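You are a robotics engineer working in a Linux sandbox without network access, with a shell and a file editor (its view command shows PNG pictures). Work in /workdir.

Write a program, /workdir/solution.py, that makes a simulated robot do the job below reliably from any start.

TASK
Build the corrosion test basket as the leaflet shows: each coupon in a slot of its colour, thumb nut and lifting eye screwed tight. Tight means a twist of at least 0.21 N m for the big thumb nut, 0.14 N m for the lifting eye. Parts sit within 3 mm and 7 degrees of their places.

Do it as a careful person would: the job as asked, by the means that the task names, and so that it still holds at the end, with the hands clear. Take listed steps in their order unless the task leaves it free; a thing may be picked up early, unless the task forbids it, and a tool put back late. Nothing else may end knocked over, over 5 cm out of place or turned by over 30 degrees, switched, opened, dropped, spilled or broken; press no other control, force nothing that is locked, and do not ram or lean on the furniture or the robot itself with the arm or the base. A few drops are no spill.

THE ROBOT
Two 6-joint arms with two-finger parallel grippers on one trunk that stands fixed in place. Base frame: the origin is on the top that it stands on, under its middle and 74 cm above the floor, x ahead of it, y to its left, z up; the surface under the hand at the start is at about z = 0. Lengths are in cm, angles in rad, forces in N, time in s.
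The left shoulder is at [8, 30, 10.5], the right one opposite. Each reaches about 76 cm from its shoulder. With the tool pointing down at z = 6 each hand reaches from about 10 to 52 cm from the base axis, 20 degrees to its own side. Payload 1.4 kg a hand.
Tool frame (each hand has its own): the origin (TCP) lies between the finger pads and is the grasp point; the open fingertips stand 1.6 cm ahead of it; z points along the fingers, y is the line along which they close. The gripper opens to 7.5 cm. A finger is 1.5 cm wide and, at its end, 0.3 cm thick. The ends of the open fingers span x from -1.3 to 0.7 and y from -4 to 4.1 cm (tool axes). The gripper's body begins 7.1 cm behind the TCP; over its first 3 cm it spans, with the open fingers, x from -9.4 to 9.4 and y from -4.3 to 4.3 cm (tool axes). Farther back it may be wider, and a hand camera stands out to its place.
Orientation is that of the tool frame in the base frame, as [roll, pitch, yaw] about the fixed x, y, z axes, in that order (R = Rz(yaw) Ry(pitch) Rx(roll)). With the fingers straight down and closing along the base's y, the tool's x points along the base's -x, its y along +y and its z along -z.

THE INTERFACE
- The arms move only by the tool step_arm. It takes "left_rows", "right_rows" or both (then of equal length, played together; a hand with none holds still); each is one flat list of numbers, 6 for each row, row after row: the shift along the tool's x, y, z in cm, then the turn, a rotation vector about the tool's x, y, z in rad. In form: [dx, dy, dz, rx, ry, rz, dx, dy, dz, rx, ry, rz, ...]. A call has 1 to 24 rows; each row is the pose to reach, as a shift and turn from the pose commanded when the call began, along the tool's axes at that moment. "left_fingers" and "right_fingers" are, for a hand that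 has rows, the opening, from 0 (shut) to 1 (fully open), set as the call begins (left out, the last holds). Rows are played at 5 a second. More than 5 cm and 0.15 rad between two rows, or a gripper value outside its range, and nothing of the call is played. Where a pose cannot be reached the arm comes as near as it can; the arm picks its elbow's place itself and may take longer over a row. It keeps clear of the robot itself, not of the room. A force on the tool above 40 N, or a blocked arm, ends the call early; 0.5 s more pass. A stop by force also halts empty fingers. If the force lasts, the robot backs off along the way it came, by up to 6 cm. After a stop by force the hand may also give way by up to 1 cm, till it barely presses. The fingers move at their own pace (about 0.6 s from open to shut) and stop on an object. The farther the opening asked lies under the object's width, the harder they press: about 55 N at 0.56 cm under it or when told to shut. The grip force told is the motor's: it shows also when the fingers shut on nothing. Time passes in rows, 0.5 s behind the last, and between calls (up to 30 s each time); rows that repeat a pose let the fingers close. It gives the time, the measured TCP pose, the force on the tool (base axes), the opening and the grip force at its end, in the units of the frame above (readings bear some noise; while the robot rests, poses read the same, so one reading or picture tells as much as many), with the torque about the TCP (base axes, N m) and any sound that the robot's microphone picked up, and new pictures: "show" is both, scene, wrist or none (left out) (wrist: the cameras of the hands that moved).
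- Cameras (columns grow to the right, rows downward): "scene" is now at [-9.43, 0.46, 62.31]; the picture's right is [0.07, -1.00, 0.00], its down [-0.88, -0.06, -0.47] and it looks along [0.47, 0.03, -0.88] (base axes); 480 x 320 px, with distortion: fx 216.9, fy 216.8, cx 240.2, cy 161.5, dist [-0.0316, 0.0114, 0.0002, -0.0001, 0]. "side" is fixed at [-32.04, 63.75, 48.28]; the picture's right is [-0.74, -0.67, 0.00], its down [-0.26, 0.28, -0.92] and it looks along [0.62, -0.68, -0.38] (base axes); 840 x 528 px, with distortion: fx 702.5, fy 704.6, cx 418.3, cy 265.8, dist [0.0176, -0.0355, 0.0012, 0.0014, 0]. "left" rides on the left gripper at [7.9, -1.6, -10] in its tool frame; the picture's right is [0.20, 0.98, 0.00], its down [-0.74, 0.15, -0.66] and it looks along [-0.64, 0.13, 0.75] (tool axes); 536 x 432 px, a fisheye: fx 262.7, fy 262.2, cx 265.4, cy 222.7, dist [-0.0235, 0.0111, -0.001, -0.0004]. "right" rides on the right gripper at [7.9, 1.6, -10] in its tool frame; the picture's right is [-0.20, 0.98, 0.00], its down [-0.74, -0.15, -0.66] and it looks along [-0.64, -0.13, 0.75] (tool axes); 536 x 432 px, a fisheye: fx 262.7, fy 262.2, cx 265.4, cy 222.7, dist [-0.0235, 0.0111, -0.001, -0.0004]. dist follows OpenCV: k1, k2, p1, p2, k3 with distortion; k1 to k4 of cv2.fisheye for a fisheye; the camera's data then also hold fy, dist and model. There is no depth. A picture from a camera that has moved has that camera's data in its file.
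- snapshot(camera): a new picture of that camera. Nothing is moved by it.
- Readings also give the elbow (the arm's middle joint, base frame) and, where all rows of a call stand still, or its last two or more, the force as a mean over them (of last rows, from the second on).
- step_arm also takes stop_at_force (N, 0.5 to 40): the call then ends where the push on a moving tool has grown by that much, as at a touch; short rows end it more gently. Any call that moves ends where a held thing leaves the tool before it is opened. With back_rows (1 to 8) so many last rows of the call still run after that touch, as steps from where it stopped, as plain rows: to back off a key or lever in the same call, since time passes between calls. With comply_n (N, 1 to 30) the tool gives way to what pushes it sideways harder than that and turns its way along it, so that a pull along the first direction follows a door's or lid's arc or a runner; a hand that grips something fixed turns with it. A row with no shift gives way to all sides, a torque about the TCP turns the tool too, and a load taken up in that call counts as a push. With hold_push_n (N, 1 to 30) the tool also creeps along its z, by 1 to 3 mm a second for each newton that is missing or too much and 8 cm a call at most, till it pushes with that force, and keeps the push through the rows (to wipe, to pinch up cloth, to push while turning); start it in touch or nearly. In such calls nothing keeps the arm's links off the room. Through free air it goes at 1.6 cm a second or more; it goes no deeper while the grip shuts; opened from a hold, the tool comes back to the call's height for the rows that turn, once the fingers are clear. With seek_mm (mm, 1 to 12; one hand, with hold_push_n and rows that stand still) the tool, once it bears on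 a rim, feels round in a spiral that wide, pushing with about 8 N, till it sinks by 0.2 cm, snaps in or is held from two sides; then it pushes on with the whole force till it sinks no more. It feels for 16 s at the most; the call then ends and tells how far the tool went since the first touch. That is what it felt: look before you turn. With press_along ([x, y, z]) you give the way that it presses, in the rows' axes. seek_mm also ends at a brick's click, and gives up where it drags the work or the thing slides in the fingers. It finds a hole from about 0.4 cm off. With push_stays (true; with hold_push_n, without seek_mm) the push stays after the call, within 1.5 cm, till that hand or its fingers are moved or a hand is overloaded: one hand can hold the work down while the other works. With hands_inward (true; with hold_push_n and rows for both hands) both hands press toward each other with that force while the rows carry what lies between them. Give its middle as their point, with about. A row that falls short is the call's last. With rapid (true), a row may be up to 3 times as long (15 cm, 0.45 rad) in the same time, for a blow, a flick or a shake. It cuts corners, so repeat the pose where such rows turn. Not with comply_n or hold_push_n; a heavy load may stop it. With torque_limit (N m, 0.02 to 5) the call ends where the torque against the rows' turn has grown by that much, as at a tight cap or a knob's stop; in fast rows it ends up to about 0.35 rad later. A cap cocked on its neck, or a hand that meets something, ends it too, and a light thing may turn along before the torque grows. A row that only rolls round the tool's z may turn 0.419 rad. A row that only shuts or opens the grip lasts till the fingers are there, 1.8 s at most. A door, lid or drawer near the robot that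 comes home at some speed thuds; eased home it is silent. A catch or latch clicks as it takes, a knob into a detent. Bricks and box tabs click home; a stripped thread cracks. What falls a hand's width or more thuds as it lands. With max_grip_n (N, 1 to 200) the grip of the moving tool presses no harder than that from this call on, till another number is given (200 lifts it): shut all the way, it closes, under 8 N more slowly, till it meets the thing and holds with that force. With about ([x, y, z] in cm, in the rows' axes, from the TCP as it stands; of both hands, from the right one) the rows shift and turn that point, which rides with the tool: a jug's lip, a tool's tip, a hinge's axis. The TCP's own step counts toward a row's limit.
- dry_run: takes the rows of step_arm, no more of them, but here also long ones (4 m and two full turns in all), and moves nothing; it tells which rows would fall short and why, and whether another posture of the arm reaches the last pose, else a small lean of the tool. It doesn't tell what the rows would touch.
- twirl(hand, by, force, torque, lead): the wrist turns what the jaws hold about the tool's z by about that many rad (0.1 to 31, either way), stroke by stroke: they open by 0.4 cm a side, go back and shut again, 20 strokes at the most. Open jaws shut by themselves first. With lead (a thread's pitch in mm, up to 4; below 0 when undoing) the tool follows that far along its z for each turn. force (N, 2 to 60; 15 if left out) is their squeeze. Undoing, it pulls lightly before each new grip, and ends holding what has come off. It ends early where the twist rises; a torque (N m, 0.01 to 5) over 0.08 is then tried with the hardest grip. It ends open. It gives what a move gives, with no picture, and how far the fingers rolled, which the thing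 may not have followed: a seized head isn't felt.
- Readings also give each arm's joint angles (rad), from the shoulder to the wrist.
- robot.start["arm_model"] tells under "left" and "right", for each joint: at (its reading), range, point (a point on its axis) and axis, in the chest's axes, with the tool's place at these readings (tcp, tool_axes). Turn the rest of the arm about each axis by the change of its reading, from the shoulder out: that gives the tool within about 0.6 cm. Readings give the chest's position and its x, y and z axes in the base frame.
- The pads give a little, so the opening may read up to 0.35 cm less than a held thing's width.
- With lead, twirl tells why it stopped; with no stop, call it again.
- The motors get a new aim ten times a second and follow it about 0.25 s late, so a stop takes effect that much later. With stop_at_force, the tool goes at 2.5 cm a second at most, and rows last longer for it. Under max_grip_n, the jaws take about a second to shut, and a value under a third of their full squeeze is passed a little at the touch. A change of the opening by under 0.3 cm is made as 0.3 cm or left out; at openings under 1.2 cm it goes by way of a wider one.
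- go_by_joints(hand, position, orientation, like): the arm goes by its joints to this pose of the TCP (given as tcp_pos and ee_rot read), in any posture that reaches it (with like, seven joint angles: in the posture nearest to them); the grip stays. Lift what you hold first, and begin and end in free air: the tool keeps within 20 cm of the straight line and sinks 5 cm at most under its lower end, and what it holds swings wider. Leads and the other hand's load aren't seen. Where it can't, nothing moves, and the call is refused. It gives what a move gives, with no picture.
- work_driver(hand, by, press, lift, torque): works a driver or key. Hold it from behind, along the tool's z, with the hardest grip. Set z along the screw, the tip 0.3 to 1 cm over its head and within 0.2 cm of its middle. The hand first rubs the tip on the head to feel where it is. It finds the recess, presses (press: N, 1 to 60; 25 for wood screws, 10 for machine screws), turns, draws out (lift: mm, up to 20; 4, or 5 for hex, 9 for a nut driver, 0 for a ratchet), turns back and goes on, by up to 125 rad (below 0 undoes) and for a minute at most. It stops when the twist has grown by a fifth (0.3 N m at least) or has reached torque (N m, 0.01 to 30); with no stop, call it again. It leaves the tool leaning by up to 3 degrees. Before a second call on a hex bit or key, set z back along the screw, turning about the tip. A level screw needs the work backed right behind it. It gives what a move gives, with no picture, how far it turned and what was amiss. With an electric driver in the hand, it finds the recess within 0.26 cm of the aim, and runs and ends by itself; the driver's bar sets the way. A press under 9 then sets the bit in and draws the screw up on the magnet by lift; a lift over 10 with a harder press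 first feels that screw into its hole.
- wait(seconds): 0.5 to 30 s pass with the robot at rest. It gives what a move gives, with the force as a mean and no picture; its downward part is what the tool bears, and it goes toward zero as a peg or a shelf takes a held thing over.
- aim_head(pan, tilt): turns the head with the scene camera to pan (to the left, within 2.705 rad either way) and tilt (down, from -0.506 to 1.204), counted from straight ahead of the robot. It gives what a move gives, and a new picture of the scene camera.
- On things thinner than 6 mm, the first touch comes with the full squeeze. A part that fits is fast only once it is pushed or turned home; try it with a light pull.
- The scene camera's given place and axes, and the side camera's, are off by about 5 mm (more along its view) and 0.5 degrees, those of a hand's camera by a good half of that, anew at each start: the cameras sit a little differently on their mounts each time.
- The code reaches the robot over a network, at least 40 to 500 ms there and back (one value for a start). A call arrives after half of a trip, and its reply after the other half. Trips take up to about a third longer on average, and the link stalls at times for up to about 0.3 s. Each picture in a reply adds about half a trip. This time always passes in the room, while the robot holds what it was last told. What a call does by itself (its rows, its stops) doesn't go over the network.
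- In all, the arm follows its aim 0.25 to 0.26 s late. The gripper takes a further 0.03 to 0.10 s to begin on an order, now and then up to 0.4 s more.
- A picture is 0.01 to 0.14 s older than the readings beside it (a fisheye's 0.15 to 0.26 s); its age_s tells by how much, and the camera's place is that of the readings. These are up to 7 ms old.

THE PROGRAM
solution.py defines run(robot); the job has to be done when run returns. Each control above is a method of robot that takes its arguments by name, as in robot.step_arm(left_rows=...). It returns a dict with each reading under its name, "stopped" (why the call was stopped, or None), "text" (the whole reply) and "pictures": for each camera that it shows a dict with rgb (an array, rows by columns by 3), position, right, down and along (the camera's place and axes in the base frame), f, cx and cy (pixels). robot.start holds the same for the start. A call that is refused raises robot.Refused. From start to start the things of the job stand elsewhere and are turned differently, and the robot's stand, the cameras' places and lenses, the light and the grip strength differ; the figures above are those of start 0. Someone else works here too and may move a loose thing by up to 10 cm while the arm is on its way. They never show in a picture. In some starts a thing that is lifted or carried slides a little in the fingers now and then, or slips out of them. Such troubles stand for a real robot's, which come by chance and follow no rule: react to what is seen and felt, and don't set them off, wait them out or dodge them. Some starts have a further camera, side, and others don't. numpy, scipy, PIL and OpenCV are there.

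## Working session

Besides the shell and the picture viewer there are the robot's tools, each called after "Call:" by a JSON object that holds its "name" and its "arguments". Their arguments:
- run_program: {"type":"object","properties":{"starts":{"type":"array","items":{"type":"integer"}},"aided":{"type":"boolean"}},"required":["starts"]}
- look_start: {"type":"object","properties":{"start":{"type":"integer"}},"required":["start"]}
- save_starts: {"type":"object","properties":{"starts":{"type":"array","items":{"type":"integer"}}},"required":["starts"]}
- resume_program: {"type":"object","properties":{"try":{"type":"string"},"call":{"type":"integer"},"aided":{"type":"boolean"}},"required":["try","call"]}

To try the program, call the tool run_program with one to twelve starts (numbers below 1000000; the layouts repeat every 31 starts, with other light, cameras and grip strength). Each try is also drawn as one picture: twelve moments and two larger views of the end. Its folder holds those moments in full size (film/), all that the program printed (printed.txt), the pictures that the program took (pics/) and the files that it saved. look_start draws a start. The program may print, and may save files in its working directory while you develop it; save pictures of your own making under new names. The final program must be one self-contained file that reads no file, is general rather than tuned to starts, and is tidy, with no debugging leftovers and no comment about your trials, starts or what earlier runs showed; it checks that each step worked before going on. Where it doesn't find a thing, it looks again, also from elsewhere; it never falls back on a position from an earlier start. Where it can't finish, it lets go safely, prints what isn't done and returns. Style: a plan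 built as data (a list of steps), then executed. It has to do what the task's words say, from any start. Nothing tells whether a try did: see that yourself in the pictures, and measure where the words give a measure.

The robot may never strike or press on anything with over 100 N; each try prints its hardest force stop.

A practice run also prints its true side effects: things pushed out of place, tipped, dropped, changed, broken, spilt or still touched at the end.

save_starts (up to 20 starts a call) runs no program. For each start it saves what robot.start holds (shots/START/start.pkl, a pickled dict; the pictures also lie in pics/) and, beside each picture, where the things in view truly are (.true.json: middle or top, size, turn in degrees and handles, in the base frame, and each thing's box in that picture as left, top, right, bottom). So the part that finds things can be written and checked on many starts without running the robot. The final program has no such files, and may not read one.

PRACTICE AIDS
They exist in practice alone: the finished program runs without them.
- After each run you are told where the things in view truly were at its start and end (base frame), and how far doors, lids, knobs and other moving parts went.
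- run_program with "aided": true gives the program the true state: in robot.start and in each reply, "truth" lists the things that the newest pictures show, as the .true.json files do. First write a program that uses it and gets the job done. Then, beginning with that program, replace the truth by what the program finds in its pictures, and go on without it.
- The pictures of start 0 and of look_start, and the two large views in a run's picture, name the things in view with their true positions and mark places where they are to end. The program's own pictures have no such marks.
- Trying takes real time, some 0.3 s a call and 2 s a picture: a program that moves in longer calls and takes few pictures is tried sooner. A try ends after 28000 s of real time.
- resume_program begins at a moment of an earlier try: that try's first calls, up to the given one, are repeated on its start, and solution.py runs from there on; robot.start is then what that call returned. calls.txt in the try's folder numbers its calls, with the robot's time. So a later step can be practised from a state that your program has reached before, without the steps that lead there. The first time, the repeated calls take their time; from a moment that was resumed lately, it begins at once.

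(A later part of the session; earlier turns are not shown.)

```bash
cd /workdir && ls -la src dev tools && wc -l src/*.py dev/*.py
```

```text
dev:
total 44
drwxr-xr-x  2 agent agent 4096 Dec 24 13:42 .
drwxr-xr-x 10 agent agent 4096 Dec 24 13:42 ..
-rw-r--r--  1 agent agent 1654 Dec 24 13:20 ba.py
-rw-r--r--  1 agent agent 3304 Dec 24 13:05 base.py
-rw-r--r--  1 agent agent 1524 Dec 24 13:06 e1.py
-rw-r--r--  1 agent agent 1072 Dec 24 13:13 e2.py
-rw-r--r--  1 agent agent 1453 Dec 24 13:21 e3.py
-rw-r--r--  1 agent agent 1495 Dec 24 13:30 e4.py
-rw-r--r--  1 agent agent 4338 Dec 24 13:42 harness.py
-rw-r--r--  1 agent agent 1040 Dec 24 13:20 viz.py

src:
total 68
drwxr-xr-x  2 agent agent  4096 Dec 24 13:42 .
drwxr-xr-x 10 agent agent  4096 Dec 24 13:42 ..
-rw-r--r--  1 agent agent  1634 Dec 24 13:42 a_geom.py
-rw-r--r--  1 agent agent  4313 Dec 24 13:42 b_kin.py
-rw-r--r--  1 agent agent  6999 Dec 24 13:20 c_vision.py
-rw-r--r--  1 agent agent  3693 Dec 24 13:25 d_fit.py
-rw-r--r--  1 agent agent  8664 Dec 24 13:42 e_parts.py
-rw-r--r--  1 agent agent  8291 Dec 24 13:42 f_arm.py
-rw-r--r--  1 agent agent 10106 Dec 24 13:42 g_bench.py

tools:
total 36
drwxr-xr-x  2 agent agent 4096 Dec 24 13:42 .
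drwxr-xr-x 10 agent agent 4096 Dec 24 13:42 ..
-rwxr-xr-x  1 agent agent  214 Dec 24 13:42 build.sh
-rw-r--r--  1 agent agent 1557 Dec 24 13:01 cam.py
-rw-r--r--  1 agent agent  698 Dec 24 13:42 fits.py
-rw-r--r--  1 agent agent  933 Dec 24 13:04 kin.py
-rw-r--r--  1 agent agent  558 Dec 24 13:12 mont.py
-rw-r--r--  1 agent agent  405 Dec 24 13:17 rect.py
-rw-r--r--  1 agent agent 1001 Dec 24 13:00 tab.py
   76 src/a_geom.py
   74 src/b_kin.py
  160 src/c_vision.py
   65 src/d_fit.py
  195 src/e_parts.py
  177 src/f_arm.py
  192 src/g_bench.py
   29 dev/ba.py
   63 dev/base.py
   35 dev/e1.py
   23 dev/e2.py
   25 dev/e3.py
   31 dev/e4.py
   76 dev/harness.py
   17 dev/viz.py
 1238 total
```

```bash
cd /workdir && cat src/a_geom.py src/b_kin.py src/c_vision.py src/d_fit.py
```

```text
import math

import cv2
import numpy as np
from scipy.spatial import ConvexHull
from scipy.spatial.transform import Rotation

# ---------------------------------------------------------------- geometry
# Lengths are in cm, angles in rad; a pose is a 4 x 4 matrix.

PI = np.pi
DEG = PI / 180
UP = np.array([0.0, 0.0, 1.0])


def pose(xyz=(0, 0, 0), rotvec=(0, 0, 0)):
    T = np.eye(4)
    T[:3, :3] = cv2.Rodrigues(np.array(rotvec, float))[0]
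    T[:3, 3] = xyz
    return T


def at(x, y, z=0.0, yaw=0.0):
    return pose((x, y, z), (0, 0, yaw))


def inv(T):
    out = np.eye(4)
    out[:3, :3] = T[:3, :3].T
    out[:3, 3] = -T[:3, :3].T @ T[:3, 3]
    return out


def apply(T, points):
    return np.asarray(points, float) @ T[:3, :3].T + T[:3, 3]


def twist(T):
    """Shift and rotation vector of a pose; the inverse of pose()."""
    return np.r_[T[:3, 3], Rotation.from_matrix(T[:3, :3]).as_rotvec()]


def moved(T, shift):
    return pose(shift) @ T


def between(A, B, share):
    step = twist(inv(A) @ B) * share
    return A @ pose(step[:3], step[3:])


def yaw_of(T):
    return np.arctan2(T[1, 0], T[0, 0])


def tilt_of(T):
    return np.arccos(np.clip(T[2, 2], -1, 1))


def wrap(angle, period=2 * PI):
    return (angle + period / 2) % period - period / 2


def polar(radius, angle, z=0.0):
    return np.array([radius * np.cos(angle), radius * np.sin(angle), z])


def norm(v):
    return float(np.linalg.norm(v))


def tool(xyz, yaw, lean=0.0):
    """Tool pose with its camera looking toward yaw and its fingers leaning that way from straight down."""
    return at(*xyz, yaw) @ pose(rotvec=(0, PI - lean, 0))


# ---------------------------------------------------------------- the arms' build
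# Joint angles here: turn, shoulder, elbow, wrist pitch, wrist swing, roll.

SHOULDERS = {"left": np.array([6.0, 30.0, 10.5]), "right": np.array([6.0, -30.0, 10.5])}
UPPER_ARM, FOREARM, FOREARM_BEND, WRIST = 26.4, np.hypot(24.5, 6.0), np.arctan2(6.0, 24.5), 7.4
WRIST_TO_TCP = np.array([4.4, 0.0, 16.63])
POINT_DOWN = np.diag([-1.0, 1.0, -1.0])
JOINT_LOW = np.array([-2.4, -1.0, 0.5, -1.536, -1.45, -2.059])
JOINT_HIGH = np.array([2.4, 2.0, 3.0, 1.536, 1.45, 2.059])


def forward(side, q):
    """Tool pose of joint angles q, or a stack of poses of a stack of angles."""
    turn, shoulder, elbow, wrist, swing, roll = np.asarray(q, float).T
    pitch = shoulder + elbow + wrist - PI
    fore = shoulder + elbow - FOREARM_BEND
    out = 2 + UPPER_ARM * np.sin(shoulder) + FOREARM * np.sin(fore) - WRIST * np.sin(pitch)
    up = UPPER_ARM * np.cos(shoulder) + FOREARM * np.cos(fore) - WRIST * np.cos(pitch)
    R = Rotation.from_euler("ZYX", np.stack([turn, pitch, swing], -1)).as_matrix()
    R = R @ Rotation.from_rotvec(roll[..., None] * UP).as_matrix() @ POINT_DOWN
    T = np.zeros(R.shape[:-2] + (4, 4))
    T[..., :3, :3], T[..., 3, 3] = R, 1
    T[..., :3, 3] = SHOULDERS[side] + np.stack([out * np.cos(turn), out * np.sin(turn), up], -1) + R @ WRIST_TO_TCP
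    return T


def inverse(side, T):
    """Joint angles of a tool pose, limits aside; None beyond the arm's length."""
    x, y, z = T[:3, 3] - T[:3, :3] @ WRIST_TO_TCP - SHOULDERS[side]
    turn = math.atan2(y, x)
    c, s = math.cos(turn), math.sin(turn)
    M = np.array([[c, s, 0], [-s, c, 0], [0, 0, 1]]) @ T[:3, :3] @ POINT_DOWN
    pitch, roll = math.atan2(M[0, 2], M[2, 2]), math.atan2(M[1, 0], M[1, 1])
    swing = math.asin(min(1, max(-1, -M[1, 2])))
    out, up = math.hypot(x, y) - 2 + WRIST * math.sin(pitch), z + WRIST * math.cos(pitch)
    span = math.hypot(out, up)
    if not 5 < span < UPPER_ARM + FOREARM:
        return None
    shoulder = math.atan2(out, up) - math.acos((UPPER_ARM ** 2 + span ** 2 - FOREARM ** 2) / (2 * UPPER_ARM * span))
    elbow = PI + FOREARM_BEND - math.acos((UPPER_ARM ** 2 + FOREARM ** 2 - span ** 2) / (2 * UPPER_ARM * FOREARM))
    return np.array([turn, shoulder, elbow, PI + pitch - shoulder - elbow, swing, roll])


def gravity_torques(q):
    """Rough weight moments (N m) about the shoulder, the elbow and the wrist."""
    upper = UPPER_ARM * math.sin(q[1])
    fore = FOREARM * math.sin(q[1] + q[2] - FOREARM_BEND)
    hand = -10 * math.sin(q[1] + q[2] + q[3] - PI)
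    return 0.098 * np.array([3.2 * upper + 1.95 * fore + hand, 1.95 * fore + hand, hand])


# One finger, with y counted from its pad: the outline that its camera sees, its convex pieces, and balls that fill it.
FINGER_OUTLINE = np.array([[0.647, 2.097, -4.467], [0.648, 0.753, -1.238], [0.654, 0.271, 1.449],
                           [0.616, 0.02, 1.51], [-0.588, -0.033, 1.341], [-4.179, 0.164, -2.624]])
FINGER_KNEE = [(0.68, 0.05, -1.3), (0.68, 0.78, -1.3), (-3.1, 0.05, -1.3), (-3.1, 0.6, -1.3)]
FINGER_PIECES = [FINGER_KNEE + [(0.68, 0, 1.55), (-0.5, 0, 1.55), (0.68, 0.28, 1.55), (-0.5, 0.28, 1.55)],
                 FINGER_KNEE + [(0.9, 0.3, -7.2), (0.8, 2.9, -6), (0.9, 2.8, -7.2), (-9, 0.3, -6), (-9, 1.5, -6)]]
FINGER_BALLS = np.array(
    [(0.5, 0.14, 1.42, 0.18), (-0.3, 0.14, 1.42, 0.18), (0.4, 0.22, 0.7, 0.26), (-0.9, 0.22, 0.7, 0.24)]
    + [(x, 0.28, -0.1, 0.3) for x in (0.4, -0.6, -1.6)] + [(x, 0.38, -1.2, 0.4) for x in (0.3, -0.6, -1.6, -2.6)]
    + [(x, 0.6, -2.3, 0.6) for x in (0.1, -1.1, -2.3, -3.4)] + [(x, 0.9, -3.7, 0.85) for x in (-0.1, -1.7, -3.3, -4.8)]
    + [(x, 1.35, -5.6, 1.3) for x in (-0.5, -2.5, -4.5)] + [(x, 0.9, -5.5, 0.9) for x in (-6.4, -8, -9.6)])
# The rail, the motors, the camera's stalk and the camera of the right hand.
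BODY_BALLS = np.array(
    [(x, y, -8.3, 1.25) for x in (-0.4, -2.6, -5.4, -8.2) for y in (-3.8, -1.9, 0, 1.9, 3.8)]
    + [(-4.4, 0, z, 3.3) for z in (-11.5, -14.5, -17.5)]
    + [(x, 0.6 + 0.12 * x, -12.4 + 0.12 * x, 0.7) for x in (-0.5, 1, 2.5, 4, 5.5)] + [(8.6, 1.75, -10.9, 1.9)])


def hand_balls(side, gap):
    finger = FINGER_BALLS + [0, gap / 2, 0, 0]
    return np.r_[finger, finger * [1, -1, 1, 1], BODY_BALLS * [1, 1 if side == "right" else -1, 1, 1]]


# ---------------------------------------------------------------- pictures

GREY, RED, BLUE = (1 / 3, 1 / 3, 1 / 3), (1, 0, 0), (0, 0, 1)


class View:
    """A picture with its lens and the camera's pose in the base frame."""

    def __init__(self, picture):
        self.rgb = np.asarray(picture["rgb"], np.float32)
        self.focal = np.array([picture["f"], picture.get("fy", picture["f"])])
        self.centre = np.array([picture["cx"], picture["cy"]])
        self.fisheye = picture.get("model") == "fisheye"
        self.k = np.array(picture.get("dist", [0] * 5), float)
        self.pose = np.eye(4)
        axes = np.stack([picture[name] for name in ("right", "down", "along")], 1)
        self.pose[:3, :3] = Rotation.from_matrix(axes).as_matrix()
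        self.pose[:3, 3] = picture["position"]

    def pixels(self, points):
        """Pixels of points given in the camera's axes."""
        xy, z, k = points[..., :2], points[..., 2], self.k
        r = np.maximum(np.linalg.norm(xy, axis=-1), 1e-9)
        if self.fisheye:
            a = np.arctan2(r, z)
            a2 = a * a
            bent = a * (1 + a2 * (k[0] + a2 * (k[1] + a2 * (k[2] + a2 * k[3]))))
        else:
            a = np.minimum(r / np.maximum(z, 1e-3), 3)
            bent = a * (1 + a * a * (k[0] + a * a * k[1]))
        return xy * (bent / r)[..., None] * self.focal + self.centre

    def project(self, points):
        return self.pixels(apply(inv(self.pose), points))

    def inside(self, uv, border=3):
        rows, cols = self.rgb.shape[:2]
        ok = (uv[..., 0] > border) & (uv[..., 0] < cols - 1 - border)
        ok &= (uv[..., 1] > border) & (uv[..., 1] < rows - 1 - border)
        if self.fisheye:
            ok &= np.linalg.norm(uv - self.centre, axis=-1) < 1.02 * self.focal[0] - border
        return ok

    def sample(self, uv):
        uv = uv.astype(np.float32)
        flat = uv if uv.ndim == 3 else uv[None]
        got = cv2.remap(self.rgb, flat[..., 0], flat[..., 1], cv2.INTER_CUBIC, borderMode=cv2.BORDER_REPLICATE)
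        return got if uv.ndim == 3 else got[0]


# An edge is a row: its point, its direction (the shape lies to the left, as the camera sees it),
# the colour mix in which the shape is the brighter side, and 1 where either side may be brighter.

def edge_rows(points, directions, mix):
    either = mix is None
    return np.c_[points, directions, np.tile([*(GREY if either else mix), either], (len(points), 1))]


def dark(mix):
    return tuple(-m for m in mix)


def ring(centre, radius, mix=None, count=24, span=(0, 2 * PI)):
    a = span[0] + (np.arange(count) + 0.5) / count * (span[1] - span[0])
    c, s, o = np.cos(a), np.sin(a), np.zeros(count)
    return edge_rows(np.asarray(centre) + radius * np.c_[c, s, o], np.c_[-s, c, o], mix)


def line(a, b, mix=None, count=6, trim=0.12):
    a, b = np.asarray(a, float), np.asarray(b, float)
    length = norm(b - a)
    along = np.linspace(trim, length - trim, count) if count > 1 else np.array([length / 2])
    way = (b - a) / length
    return edge_rows(a + along[:, None] * way, np.tile(way, (count, 1)), mix)


def flanks(eye, centre, radius, low, high, mix=None, count=8):
    """The two outlines of an upright cylinder seen from eye."""
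    to_eye = eye[:2] - centre[:2]
    if norm(to_eye) < 1.3 * radius:
        return np.zeros((0, 10))
    facing, half = np.arctan2(to_eye[1], to_eye[0]), np.arccos(radius / norm(to_eye))
    right, left = (np.r_[centre[:2], 0] + polar(radius, facing + s * half) for s in (1, -1))
    return np.r_[line(right + low * UP, right + high * UP, mix, count),
                 line(left + high * UP, left + low * UP, mix, count)]


def near_arc(eye, centre, radius, mix=None, count=16, share=0.9, far=False):
    """The part of a level circle that faces the eye (or faces away)."""
    to_eye = eye[:2] - np.asarray(centre)[:2]
    if norm(to_eye) < 1.15 * radius:
        return ring(centre, radius, mix, count) if far else np.zeros((0, 10))
    facing, half = np.arctan2(to_eye[1], to_eye[0]), np.arccos(radius / norm(to_eye))
    if far:
        facing, half = facing + PI, PI - half
    return ring(centre, radius, mix, count, (facing - share * half, facing + share * half))


def placed(T, edges):
    out = edges.copy()
    out[:, :3] = apply(T, edges[:, :3])
    out[:, 3:6] = edges[:, 3:6] @ T[:3, :3].T
    return out


# A solid is convex: rows (normal, offset) of the planes that bound it.

def prism(radius, low, high, x=0.0, y=0.0, sides=16):
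    normals = np.array([polar(1, 2 * PI * i / sides) for i in range(sides)])
    return np.r_[np.c_[normals, normals @ [x, y, 0] + radius], [[0, 0, 1, high], [0, 0, -1, -low]]]


def block(low, high):
    return np.r_[np.c_[np.eye(3), high], np.c_[-np.eye(3), -np.asarray(low, float)]]


def solid_at(T, solid):
    normals = solid[:, :3] @ T[:3, :3].T
    return np.c_[normals, solid[:, 3] + normals @ T[:3, 3]]


def hidden(eye, points, solids, margin):
    """Which points lie behind one of the solids, each grown by margin."""
    rays, out = points - eye, np.zeros(len(points), bool)
    for solid in solids:
        slope = rays @ solid[:, :3].T
        slope[np.abs(slope) < 1e-9] = 1e-9
        hit = (solid[:, 3] + margin - solid[:, :3] @ eye) / slope
        enter = np.where(slope < 0, hit, 0).max(1)
        leave = np.where(slope > 0, hit, 1).min(1)
        out |= np.maximum(enter, 0) < np.minimum(leave, 1)
    return out


SLOPE_KERNEL = np.array([[-0.03, -0.14, -0.33, -0.30, 0, 0.30, 0.33, 0.14, 0.03]], np.float32)


def find_edges(view, edges, reach):
    """Looks across each edge (in camera axes) for a step in the picture.

    Returns the edge's pixel, its outward normal, the step's offset along that normal, and the step's height."""
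    uv = view.pixels(edges[:, :3])
    along = view.pixels(edges[:, :3] + 0.01 * edges[:, 3:6]) - uv
    along /= np.maximum(np.linalg.norm(along, axis=1, keepdims=True), 1e-9)
    normal = np.c_[-along[:, 1], along[:, 0]]
    offsets = np.arange(-np.ceil(reach) - 2.5, np.ceil(reach) + 2.6, 0.5)
    across = uv[:, None] + offsets[:, None] * normal[:, None]
    colours = sum(view.sample(across + side * along[:, None]) for side in (-0.8, 0, 0.8)) / 3
    slopes = -cv2.filter2D(colours, -1, SLOPE_KERNEL, borderType=cv2.BORDER_REPLICATE)
    height = np.where(edges[:, 9:] > 0, np.sqrt((slopes ** 2).mean(2)), np.einsum("nkc,nc->nk", slopes, edges[:, 6:9]))
    left, middle, right = height[:, :-2], height[:, 1:-1], height[:, 2:]
    offsets = offsets[1:-1]
    merit = np.where((middle >= left) & (middle > right) & (np.abs(offsets) <= reach), np.maximum(middle, 0), 0)
    merit = np.sqrt(merit) * np.exp(-0.5 * (offsets / reach) ** 2)
    rows, best = np.arange(len(uv)), merit.argmax(1)
    a, b, c = left[rows, best], middle[rows, best], right[rows, best]
    offset = offsets[best] + 0.25 * np.clip((c - a) / np.maximum(2 * b - a - c, 1e-6), -1, 1)
    return uv, normal, offset, np.where((merit[rows, best] > 0) & view.inside(uv), b, 0)


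def visible_edges(view, model, T, screens):
    """The model's edges at pose T that no screen (a solid in the base frame) hides, in the model's own axes."""
    edges = model(apply(inv(T), view.pose[:3, 3]))
    points = apply(T, edges[:, :3])
    return edges[view.inside(view.project(points)) & ~hidden(view.pose[:3, 3], points, screens, 0.12)]


def search(view, model, guesses, span, step, screens=(), blur=1.3):
    """Slides the model from each guess over a level grid. Returns the best pose and its score (0 to 1)."""
    smooth = cv2.GaussianBlur(view.rgb, (0, 0), blur)
    slope_u, slope_v = (cv2.Sobel(smooth, -1, *order, scale=1 / 8) for order in ((1, 0), (0, 1)))
    grid = np.arange(-round(span / step), round(span / step) + 1) * step
    shifts = np.array([(x, y, 0) for x in grid for y in grid if np.hypot(x, y) <= span + step / 2])
    to_camera, best = inv(view.pose), (guesses[0], 0.0)
    for guess in guesses:
        edges = placed(to_camera @ guess, visible_edges(view, model, guess, screens))
        if len(edges) < 8:
            continue
        points = edges[:, :3] + (shifts @ to_camera[:3, :3].T)[:, None]
        uv = view.pixels(points)
        along = view.pixels(edges[:, :3] + 0.01 * edges[:, 3:6]) - view.pixels(edges[:, :3])
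        along /= np.maximum(np.linalg.norm(along, axis=1, keepdims=True), 1e-9)
        u, v = uv[..., 0].astype(np.float32), uv[..., 1].astype(np.float32)
        du, dv = cv2.remap(slope_u, u, v, cv2.INTER_LINEAR), cv2.remap(slope_v, u, v, cv2.INTER_LINEAR)
        inward = du * along[:, 1:] - dv * along[:, :1]
        askew = np.sqrt(((du * along[:, :1] + dv * along[:, 1:]) ** 2).mean(2))
        height = np.where(edges[:, 9] > 0, np.sqrt((inward ** 2).mean(2)), (inward * edges[:, 6:9]).sum(2))
        score = (height / (np.abs(height) + 2 * askew + 3) * view.inside(uv)).mean(1)
        if score.max() > best[1]:
            best = moved(guess, shifts[score.argmax()]), float(score.max())
    return best


class Fit:
    """A model's pose after fitting, how well the picture fixes it, and the share of its edges that were found."""

    def __init__(self, T, information, share, count):
        self.pose, self.information, self.share, self.count = T, information, share, count


def fit(view, model, guess, spread, screens=(), reaches=(4, 3, 2, 1.5, 1.5), least_step=5.0, prior=None):
    """Moves the model onto the picture's edges; spread is how far it may lie off the prior, in its own axes."""
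    T, to_camera = guess, inv(view.pose)
    prior = guess if prior is None else prior
    stiffness = np.diag(1 / np.square(spread))
    for reach in reaches:
        edges = visible_edges(view, model, T, screens)
        if len(edges) < 6:
            return Fit(T, np.zeros((6, 6)), 0.0, 0)
        uv, normal, offset, height = find_edges(view, placed(to_camera @ T, edges), reach)
        nudged = [apply(to_camera @ T @ pose(d[:3], d[3:]), edges[:, :3]) for d in np.eye(6) * 1e-4]
        J = np.stack([((view.pixels(p) - uv) * normal).sum(1) for p in nudged], 1) / 1e-4
        trust = np.where(height > least_step, height / (height + 3 * least_step), 0) / 0.35 ** 2
        pull = stiffness @ twist(inv(T) @ prior)
        d, scale = np.zeros(6), reach / 2
        for _ in range(5):
            weight = trust / (1 + ((offset - J @ d) / scale) ** 2) ** 2
            information = J.T @ (weight[:, None] * J)
            d = np.linalg.solve(information + stiffness, J.T @ (weight * offset) + pull)
            scale = max(0.85 * scale, reach / 3)
        T = T @ pose(d[:3], d[3:])
    found = (trust > 0) & (np.abs(offset - J @ d) < 0.6)
    return Fit(T, information, float(found.mean()), int(found.sum()))
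```

```bash
cd /workdir && cat src/e_parts.py src/f_arm.py
```

```text
# ---------------------------------------------------------------- the parts
# Each part has its origin in the middle of its underside, z up.

REDDER, BLUER, WARMER = (0.7, -0.7, 0), (-0.7, 0, 0.7), (0.7, 0, -0.7)
AXIS = np.zeros(3)
ROD_TOP = 14.8
SLOT_RADIUS, HOLE_RADIUS, PIN = 3.6, 4.6, polar(4.2, -PI / 2)
HOLE_ANGLES = (90 * DEG, 210 * DEG, 330 * DEG)
EYE_RING = 3.05


def finger_edges(gap):
    edges = []
    for side in (1, -1):
        corners = (FINGER_OUTLINE + [0, gap / 2, 0]) * [1, side, 1]
        for i, (count, trim) in enumerate(((8, 0.4), (7, 0.3), (1, 0), (3, 0.25), (10, 0.4))):
            edges.append(line(corners[i], corners[i + 1], None, count, trim))
    return np.concatenate(edges)


def hand_solids(gap):
    hulls = [ConvexHull((np.array(piece) + [0, gap / 2, 0]) * [1, side, 1]).equations * [1, 1, 1, -1]
             for piece in FINGER_PIECES for side in (1, -1)]
    return hulls + [block((-10, -6, -20), (1.2, 6, -6.6))]


def unhidden(eye, edges, *solids):
    edges = np.concatenate(edges)
    return edges[~hidden(eye, edges[:, :3], solids, 0.0)]


def rod_edges(eye, low=1.5):
    """The foot's rod from the height low up."""
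    return np.r_[flanks(eye, AXIS, 0.4, low, ROD_TOP - 0.2, None, int(1.5 * (ROD_TOP - low)) + 2),
                 near_arc(eye, (0, 0, ROD_TOP), 0.36, None, 4, 0.55, far=True)]


def foot_edges(eye):
    pin = [flanks(eye, PIN, 0.28, 1.2, 2.7, REDDER, 4), near_arc(eye, PIN + 1.2 * UP, 0.28, REDDER, 3, 0.6),
           near_arc(eye, PIN + 2.7 * UP, 0.27, REDDER, 4, 0.6, far=True)]
    plate = unhidden(eye, [ring((0, 0, 1.2), 5.98, RED, 60)] + pin, prism(0.55, 1.3, ROD_TOP))
    return np.r_[plate, rod_edges(eye)]


def carrier_marks():
    z, inner, outer, half = 1.83, 2.454, 4.747, 0.716
    mark = np.concatenate(
        [line((inner, -half, z), (outer, -half, z), dark(BLUE)), line((outer, half, z), (inner, half, z), dark(BLUE))]
        + [line((x, a, z), (x, b, z), dark(BLUE), 1) for x, a, b in
           ((outer, -half, -0.3), (outer, 0.3, half), (inner, half, 0.3), (inner, -0.3, -half))])
    return np.concatenate([placed(at(0, 0, 0, i * PI / 3), mark) for i in range(6)]
                          + [ring(polar(HOLE_RADIUS, a, z), 0.885, dark(GREY), 16) for a in HOLE_ANGLES]
                          + [ring(PIN + z * UP, 0.735, REDDER, 20), ring((0, 0, 1.8), 5.6, RED, 48)])


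CARRIER_MARKS = carrier_marks()


def carrier_edges(eye):
    return np.r_[unhidden(eye, [CARRIER_MARKS], prism(1.3, 1.8, 3.65)), ring((0, 0, 3.6), 0.45, dark(GREY), 12)]


def keeper_edges(eye):
    plate = [ring((0, 0, 0.8), 5.6, RED, 48)] + [ring(polar(HOLE_RADIUS, a, 0.8), 0.4, dark(GREY), 12) for a in HOLE_ANGLES]
    return np.r_[unhidden(eye, plate, prism(1.3, 0.8, 2.45)), ring((0, 0, 2.4), 0.45, dark(GREY), 12),
                 near_arc(eye, (0, 0, 2.4), 1.19, GREY, 6)]


def tube_edges(eye, radius, height, mix, bore):
    return np.r_[flanks(eye, AXIS, radius, 0, height, mix, max(1, int(2.5 * height))),
                 near_arc(eye, AXIS, radius, mix, 10), near_arc(eye, height * UP, radius, mix, 14, far=True),
                 ring(height * UP, bore, dark(GREY), 10)]


def sleeve_edges(eye):
    return tube_edges(eye, 0.9, 4.0, BLUER, 0.46)


def nut_edges(eye):
    return tube_edges(eye, 1.58, 1.3, dark(BLUE), 0.42)


def washer_edges(eye):
    return np.r_[ring(0.5 * UP, 1.25, GREY, 24), ring(0.5 * UP, 0.5, dark(GREY), 12)]


def guard_edges(eye):
    return np.r_[flanks(eye, AXIS, 0.49, 0.15, 7.0, None, 14), near_arc(eye, 0.05 * UP, 0.45, None, 5, 0.6),
                 near_arc(eye, 7.1 * UP, 0.49, GREY, 5), near_arc(eye, 8.0 * UP, 0.15, None, 1, 0.1, far=True)]


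def coupon_edges(eye):
    """The edges of the coupon's outline."""
    half, centre = np.array([1.0, 0.15, 3.5]), 3.5 * UP
    facing = lambda axis, sign: sign * (eye - centre)[axis] > half[axis]
    edges = []
    for along, a, b in ((0, 1, 2), (1, 2, 0), (2, 0, 1)):
        for sa in (1, -1):
            for sb in (1, -1):
                if facing(a, sa) != facing(b, sb):
                    middle, run = centre.copy(), np.eye(3)[along] * half[along]
                    middle[[a, b]] += sa * half[a], sb * half[b]
                    edges.append(line(middle - run, middle + run, None, (8, 1, 14)[along], 0.2))
    return np.concatenate(edges)


def eye_edges(eye):
    """The collar's outline, and the ring's: a hoop of round bar in the xz plane."""
    a = np.arange(28) * 2 * PI / 28
    radial, along = np.c_[np.cos(a), 0 * a, np.sin(a)], np.c_[-np.sin(a), 0 * a, np.cos(a)]
    core = EYE_RING * UP + 1.3 * radial
    outward = np.cross(along, eye - core)
    outward /= np.linalg.norm(outward, axis=1, keepdims=True)
    hoop = np.r_[edge_rows(core + 0.43 * outward, along, RED), edge_rows(core - 0.43 * outward, -along, RED)]
    face = block((-1.8, -0.45, 1.4), (1.8, 0.45, 2.4))
    collar = [flanks(eye, AXIS, 1.05, 0, 1.4, RED, 5), near_arc(eye, AXIS, 1.05, RED, 10, far=eye[2] < 0)]
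    if eye[2] < 0:
        collar[1][:, 3:6] *= -1
    return np.r_[unhidden(eye, [hoop], prism(1.15, -0.1, 1.75)), unhidden(eye, collar, face)]


def rack_edges(eye):
    corners = [(-12.75, -5.45, 2), (12.75, -5.45, 2), (12.75, 5.45, 2), (-12.75, 5.45, 2)]
    return np.concatenate([line(corners[i], corners[(i + 1) % 4], RED, count, 0.4)
                           for i, count in enumerate((40, 20, 40, 20))])


def cylinder(radius, low, high, x=0.0, y=0.0):
    """A block of a part's shape: middle x and y, half length, half width, corner radius, bottom and top."""
    return x, y, 0, 0, radius, low, high


def slab(half_length, half_width, low, high):
    return 0, 0, half_length, half_width, 0, low, high


KINDS = {
    "foot": (foot_edges, [cylinder(6, 0, 1.2), cylinder(0.4, 1.2, ROD_TOP), cylinder(0.3, 1.2, 2.7, *PIN[:2])]),
    "carrier": (carrier_edges, [cylinder(5.6, 0, 1.8), cylinder(1.2, 1.8, 3.6)]),
    "sleeve": (sleeve_edges, [cylinder(0.9, 0, 4)]),
    "coupon": (coupon_edges, [slab(1, 0.15, 0, 7)]),
    "guard": (guard_edges, [cylinder(0.5, 0, 7.1), cylinder(0.3, 7.1, 8.1)]),
    "keeper": (keeper_edges, [cylinder(5.6, 0, 0.8), cylinder(1.2, 0.8, 2.4)]),
    "washer": (washer_edges, [cylinder(1.25, 0, 0.5)]),
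    "nut": (nut_edges, [cylinder(1.6, 0, 1.3)]),
    "eye": (eye_edges, [cylinder(1.05, 0, 1.6), slab(1.75, 0.44, 1.6, 4.8)]),
    "rack": (rack_edges, [slab(12.75, 5.45, 0, 2)]),
}


def distances(points, blocks):
    """Distance from each point to each block; a block's row is followed by its yaw."""
    x, y, half_x, half_y, radius, low, high, yaw = blocks.T
    dx, dy, z = points[..., 0, None] - x, points[..., 1, None] - y, points[..., 2, None]
    u, v = np.abs(dx * np.cos(yaw) + dy * np.sin(yaw)) - half_x, np.abs(dy * np.cos(yaw) - dx * np.sin(yaw)) - half_y
    level = np.hypot(np.maximum(u, 0), np.maximum(v, 0)) + np.minimum(np.maximum(u, v), 0) - radius
    upright = np.maximum(low - z, z - high)
    return np.hypot(np.maximum(level, 0), np.maximum(upright, 0)) + np.minimum(np.maximum(level, upright), 0)


class Thing:
    """A part or the rack. Its pose is kept relative to what bears it: another thing, a hand, or the bench (None)."""

    def __init__(self, name, kind, local, bearer=None):
        self.name, self.kind, self.local, self.bearer = name, kind, local, bearer
        self.edges, self.shape = KINDS[kind]

    @property
    def pose(self):
        return self.local if self.bearer is None else self.bearer.pose @ self.local

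    def solids(self, T):
        return [solid_at(T, prism(r, low, high, x, y) if r else block((-hx, -hy, low), (hx, hy, high)))
                for x, y, hx, hy, r, low, high in self.shape]

    def blocks(self):
        T = self.pose
        if tilt_of(T) > 0.3:
            x, y, z = apply(T, self.shape[-1][-1] / 2 * UP)
            return [(*cylinder(self.shape[-1][-1] / 2 + 0.3, z - 1.3, z + 1.3, x, y), 0)]
        return [(*apply(T, (x, y, 0))[:2], hx, hy, r, low + T[2, 3], high + T[2, 3], yaw_of(T))
                for x, y, hx, hy, r, low, high in self.shape]

    def balls(self):
        """Balls along the rims of its blocks, in its own axes."""
        balls = []
        for x, y, hx, hy, r, low, high in self.shape:
            size = min(max(hy, r), (high - low) / 2, 0.9)
            count = 1 if r <= size else int(4 * r) + 2
            plan = [polar(r - size, 2 * PI * i / count) for i in range(count)] if r else [(hx - size, 0, 0), (size - hx, 0, 0)]
            for z in np.linspace(low + size, high - size, int((high - low - 2 * size) / 1.2 + 1.8)):
                balls += [(x + px, y + py, z, size) for px, py, _ in plan]
        return np.array(balls)


# ---------------------------------------------------------------- calibration and motion

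class Trouble(Exception):
    """A step did not work out."""


class Calibration:
    """A Kalman filter over both arms' errors and the places of the large things that their cameras see.

    An arm has six joint offsets, three joint compliances and six errors of its camera's mount."""

    ARM_SPREAD = np.r_[[1.5 * DEG] * 6, 0.1 * DEG, 0.15 * DEG, 0.6 * DEG, 0.16, 0.16, 0.32, [0.004] * 3]
    ARM_MEAN = np.r_[[0] * 6, 0.08 * DEG, 0.1 * DEG, 0.7 * DEG, [0] * 6]
    PLAY = np.diag(np.square([0.09, 0.09, 0.07, 0.003, 0.003, 0.003]))
    LANDMARKS = ("foot", "carrier", "keeper", "rack")

    def __init__(self):
        self.slots = {"left": np.arange(15), "right": np.arange(15, 30)}
        self.slots.update({name: 30 + 3 * i + np.arange(3) for i, name in enumerate(self.LANDMARKS)})
        self.state = np.r_[self.ARM_MEAN, self.ARM_MEAN, np.zeros(12)]
        self.covariance = np.diag(np.r_[self.ARM_SPREAD, self.ARM_SPREAD, np.ones(12)] ** 2)

    def joint_errors(self, side, q, state=None):
        x = (self.state if state is None else state)[self.slots[side]]
        return x[:6] + np.r_[0, x[6:9] * gravity_torques(q), 0, 0]

    def mount_error(self, side, state=None):
        x = (self.state if state is None else state)[self.slots[side]]
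        return pose(x[9:12], x[12:])

    def landmark(self, name, state=None):
        x, y, yaw = (self.state if state is None else state)[self.slots[name]]
        return at(x, y, 0, yaw)

    def put(self, name, T, spread=(1.0, 1.0, 0.3)):
        """Starts afresh with a landmark that is new or has moved."""
        slot = self.slots[name]
        self.state[slot] = T[0, 3], T[1, 3], yaw_of(T)
        self.covariance[slot, :] = self.covariance[:, slot] = 0
        self.covariance[slot, slot] = np.square(spread)

    def jacobian(self, predict, slots):
        back, J = inv(predict(self.state)), np.zeros((6, len(self.state)))
        for i in slots:
            J[:, i] = twist(back @ predict(self.state + 1e-5 * (np.arange(len(self.state)) == i))) / 1e-5
        return J

    def update(self, predict, slots, seen, information, noise, gate=60.0):
        """Takes in that the pose predict(state) was seen; False, and no change, where the two cannot agree."""
        noise = np.linalg.inv(information + 1e-3 * np.eye(6)) + noise
        before = self.state
        for _ in range(2):
            J = self.jacobian(predict, slots)
            surprise = twist(inv(predict(self.state)) @ seen) + J @ (self.state - before)
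            expected = J @ self.covariance @ J.T + noise
            gain = self.covariance @ J.T @ np.linalg.inv(expected)
            self.state = before + gain @ surprise
        if surprise @ np.linalg.solve(expected, surprise) > gate:
            self.state = before
            return False
        self.covariance = self.covariance - gain @ expected @ gain.T
        return True


class Arm:
    """One arm. Poses given to it and told by it are true ones: the calibration is applied here."""

    FRICTION = np.array([5, 9, 10, 10, 9, 6]) * 1e-3
    DITHER = np.array([5, 10, -12, 12, 10, 8]) * 1e-3
    OPEN = 7.5

    def __init__(self, robot, side, calibration):
        self.robot, self.side, self.calibration = robot, side, calibration
        self.take_in(robot.start)
        self.mount = inv(forward(side, self.read)) @ View(robot.start["pictures"][side]).pose
        self.aim, self.aim_known = self.read, False
        self.droop = np.zeros(6)

    def take_in(self, reply):
        T = np.eye(4)
        T[:3, :3] = Rotation.from_euler("xyz", reply[self.side + "_ee_rot"]).as_matrix()
        T[:3, 3] = reply[self.side + "_tcp_pos"]
        self.read = inverse(self.side, T)
        self.gap = reply[self.side + "_finger_gap"]
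        self.force = np.array(reply[self.side + "_ft_force"])
        self.torque = np.array(reply[self.side + "_wrist_torque"])

    @property
    def joints(self):
        return self.read + self.calibration.joint_errors(self.side, self.read)

    @property
    def pose(self):
        return forward(self.side, self.joints)

    def camera(self, state=None):
        q = self.read + self.calibration.joint_errors(self.side, self.read, state)
        return forward(self.side, q) @ self.mount @ self.calibration.mount_error(self.side, state)

    def look(self):
        view = View(self.robot.snapshot(camera=self.side)["pictures"][self.side])
        view.pose = self.camera()
        return view

    def reading_for(self, q):
        return q - self.calibration.joint_errors(self.side, q)

    def slack(self, T):
        """How far the joints stay inside their limits at tool pose T; below zero where it is out of reach."""
        q = inverse(self.side, T)
        if q is None:
            return -1.0
        q = self.reading_for(q)
        return min((q - JOINT_LOW).min(), (JOINT_HIGH - q).min())

    def solve(self, T):
        if self.slack(T) < -0.02:
            raise Trouble(f"the {self.side} arm cannot reach a pose")
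        return inverse(self.side, T)

    def play(self, commands, opening=None, **options):
        """Sends joint commands as rows, with more rows between where a step would be too long."""
        rows, last = [], self.aim
        for q in np.clip(commands, JOINT_LOW + 0.002, JOINT_HIGH - 0.002):
            step = twist(inv(forward(self.side, last)) @ forward(self.side, q))
            count = int(max(norm(step[:3]) / 4.5, norm(step[3:]) / 0.135)) + 1
            rows += [last + (q - last) * (i + 1) / count for i in range(count)]
            last = q
        if opening is not None:
            options[self.side + "_fingers"] = float(np.clip(opening / self.OPEN, 0, 1))
        for first in range(0, len(rows), 24):
            chunk, back = rows[first:first + 24], inv(forward(self.side, self.aim))
            flat = [float(x) for T in forward(self.side, chunk) for x in twist(back @ T)]
            reply = self.robot.step_arm(**{self.side + "_rows": flat}, **options)
            self.take_in(reply)
            self.aim = chunk[-1]
            if reply["stopped"]:
                self.aim, self.aim_known = self.read, False
                return reply["stopped"]
        return None

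    def follow(self, path, **options):
        """Goes through true joint angles, leading each joint by what its friction holds back."""
        wanted = np.array([self.reading_for(q) for q in path])
        steps = np.diff(np.r_[[self.read], wanted], axis=0)
        led = wanted + self.FRICTION * np.clip(steps / 0.001, -1, 1)
        return self.play(np.r_[led, led[-1:], wanted[-1:]] + self.droop, **options)

    def straight(self, T, start=None, pace=1.5, **options):
        """Moves the tool along a straight line, pace cm a row."""
        start = self.pose if start is None else start
        step = twist(inv(start) @ T)
        count = int(max(norm(step[:3]) / pace, norm(step[3:]) / (0.05 * pace))) + 1
        return self.follow([self.solve(between(start, T, (i + 1) / count)) for i in range(count)], **options)

    def miss(self, T, point):
        """How far a point that rides with the tool is from where tool pose T would have it."""
        return apply(self.pose, point) - apply(T, point)

    def settle(self, T, point=AXIS, within=0.06, tries=5):
        """Shakes the joints out of their friction, ever less, until the point is where tool pose T has it."""
        wanted = self.reading_for(self.solve(T))
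        for attempt in range(tries):
            turned = norm(twist(inv(T) @ self.pose)[3:])
            if self.aim_known and norm(self.miss(T, point) * [1, 1, 0.5]) < within and turned < 0.3 * within:
                return
            shakes = [size * (-1) ** i * self.DITHER for i, size in enumerate(np.linspace(2.6, 0.6, 9))] + [0, 0]
            self.play([wanted + self.droop + shake for shake in shakes])
            if self.aim_known:
                self.droop = np.clip(self.droop + (0.8 if attempt == 0 else 0.45) * (wanted - self.read), -0.06, 0.06)
            else:
                self.aim, self.aim_known, self.droop = self.read, True, np.zeros(6)

    def fingers(self, opening, force=200, rows=4):
        return self.play([self.aim] * rows, opening, max_grip_n=force)
```

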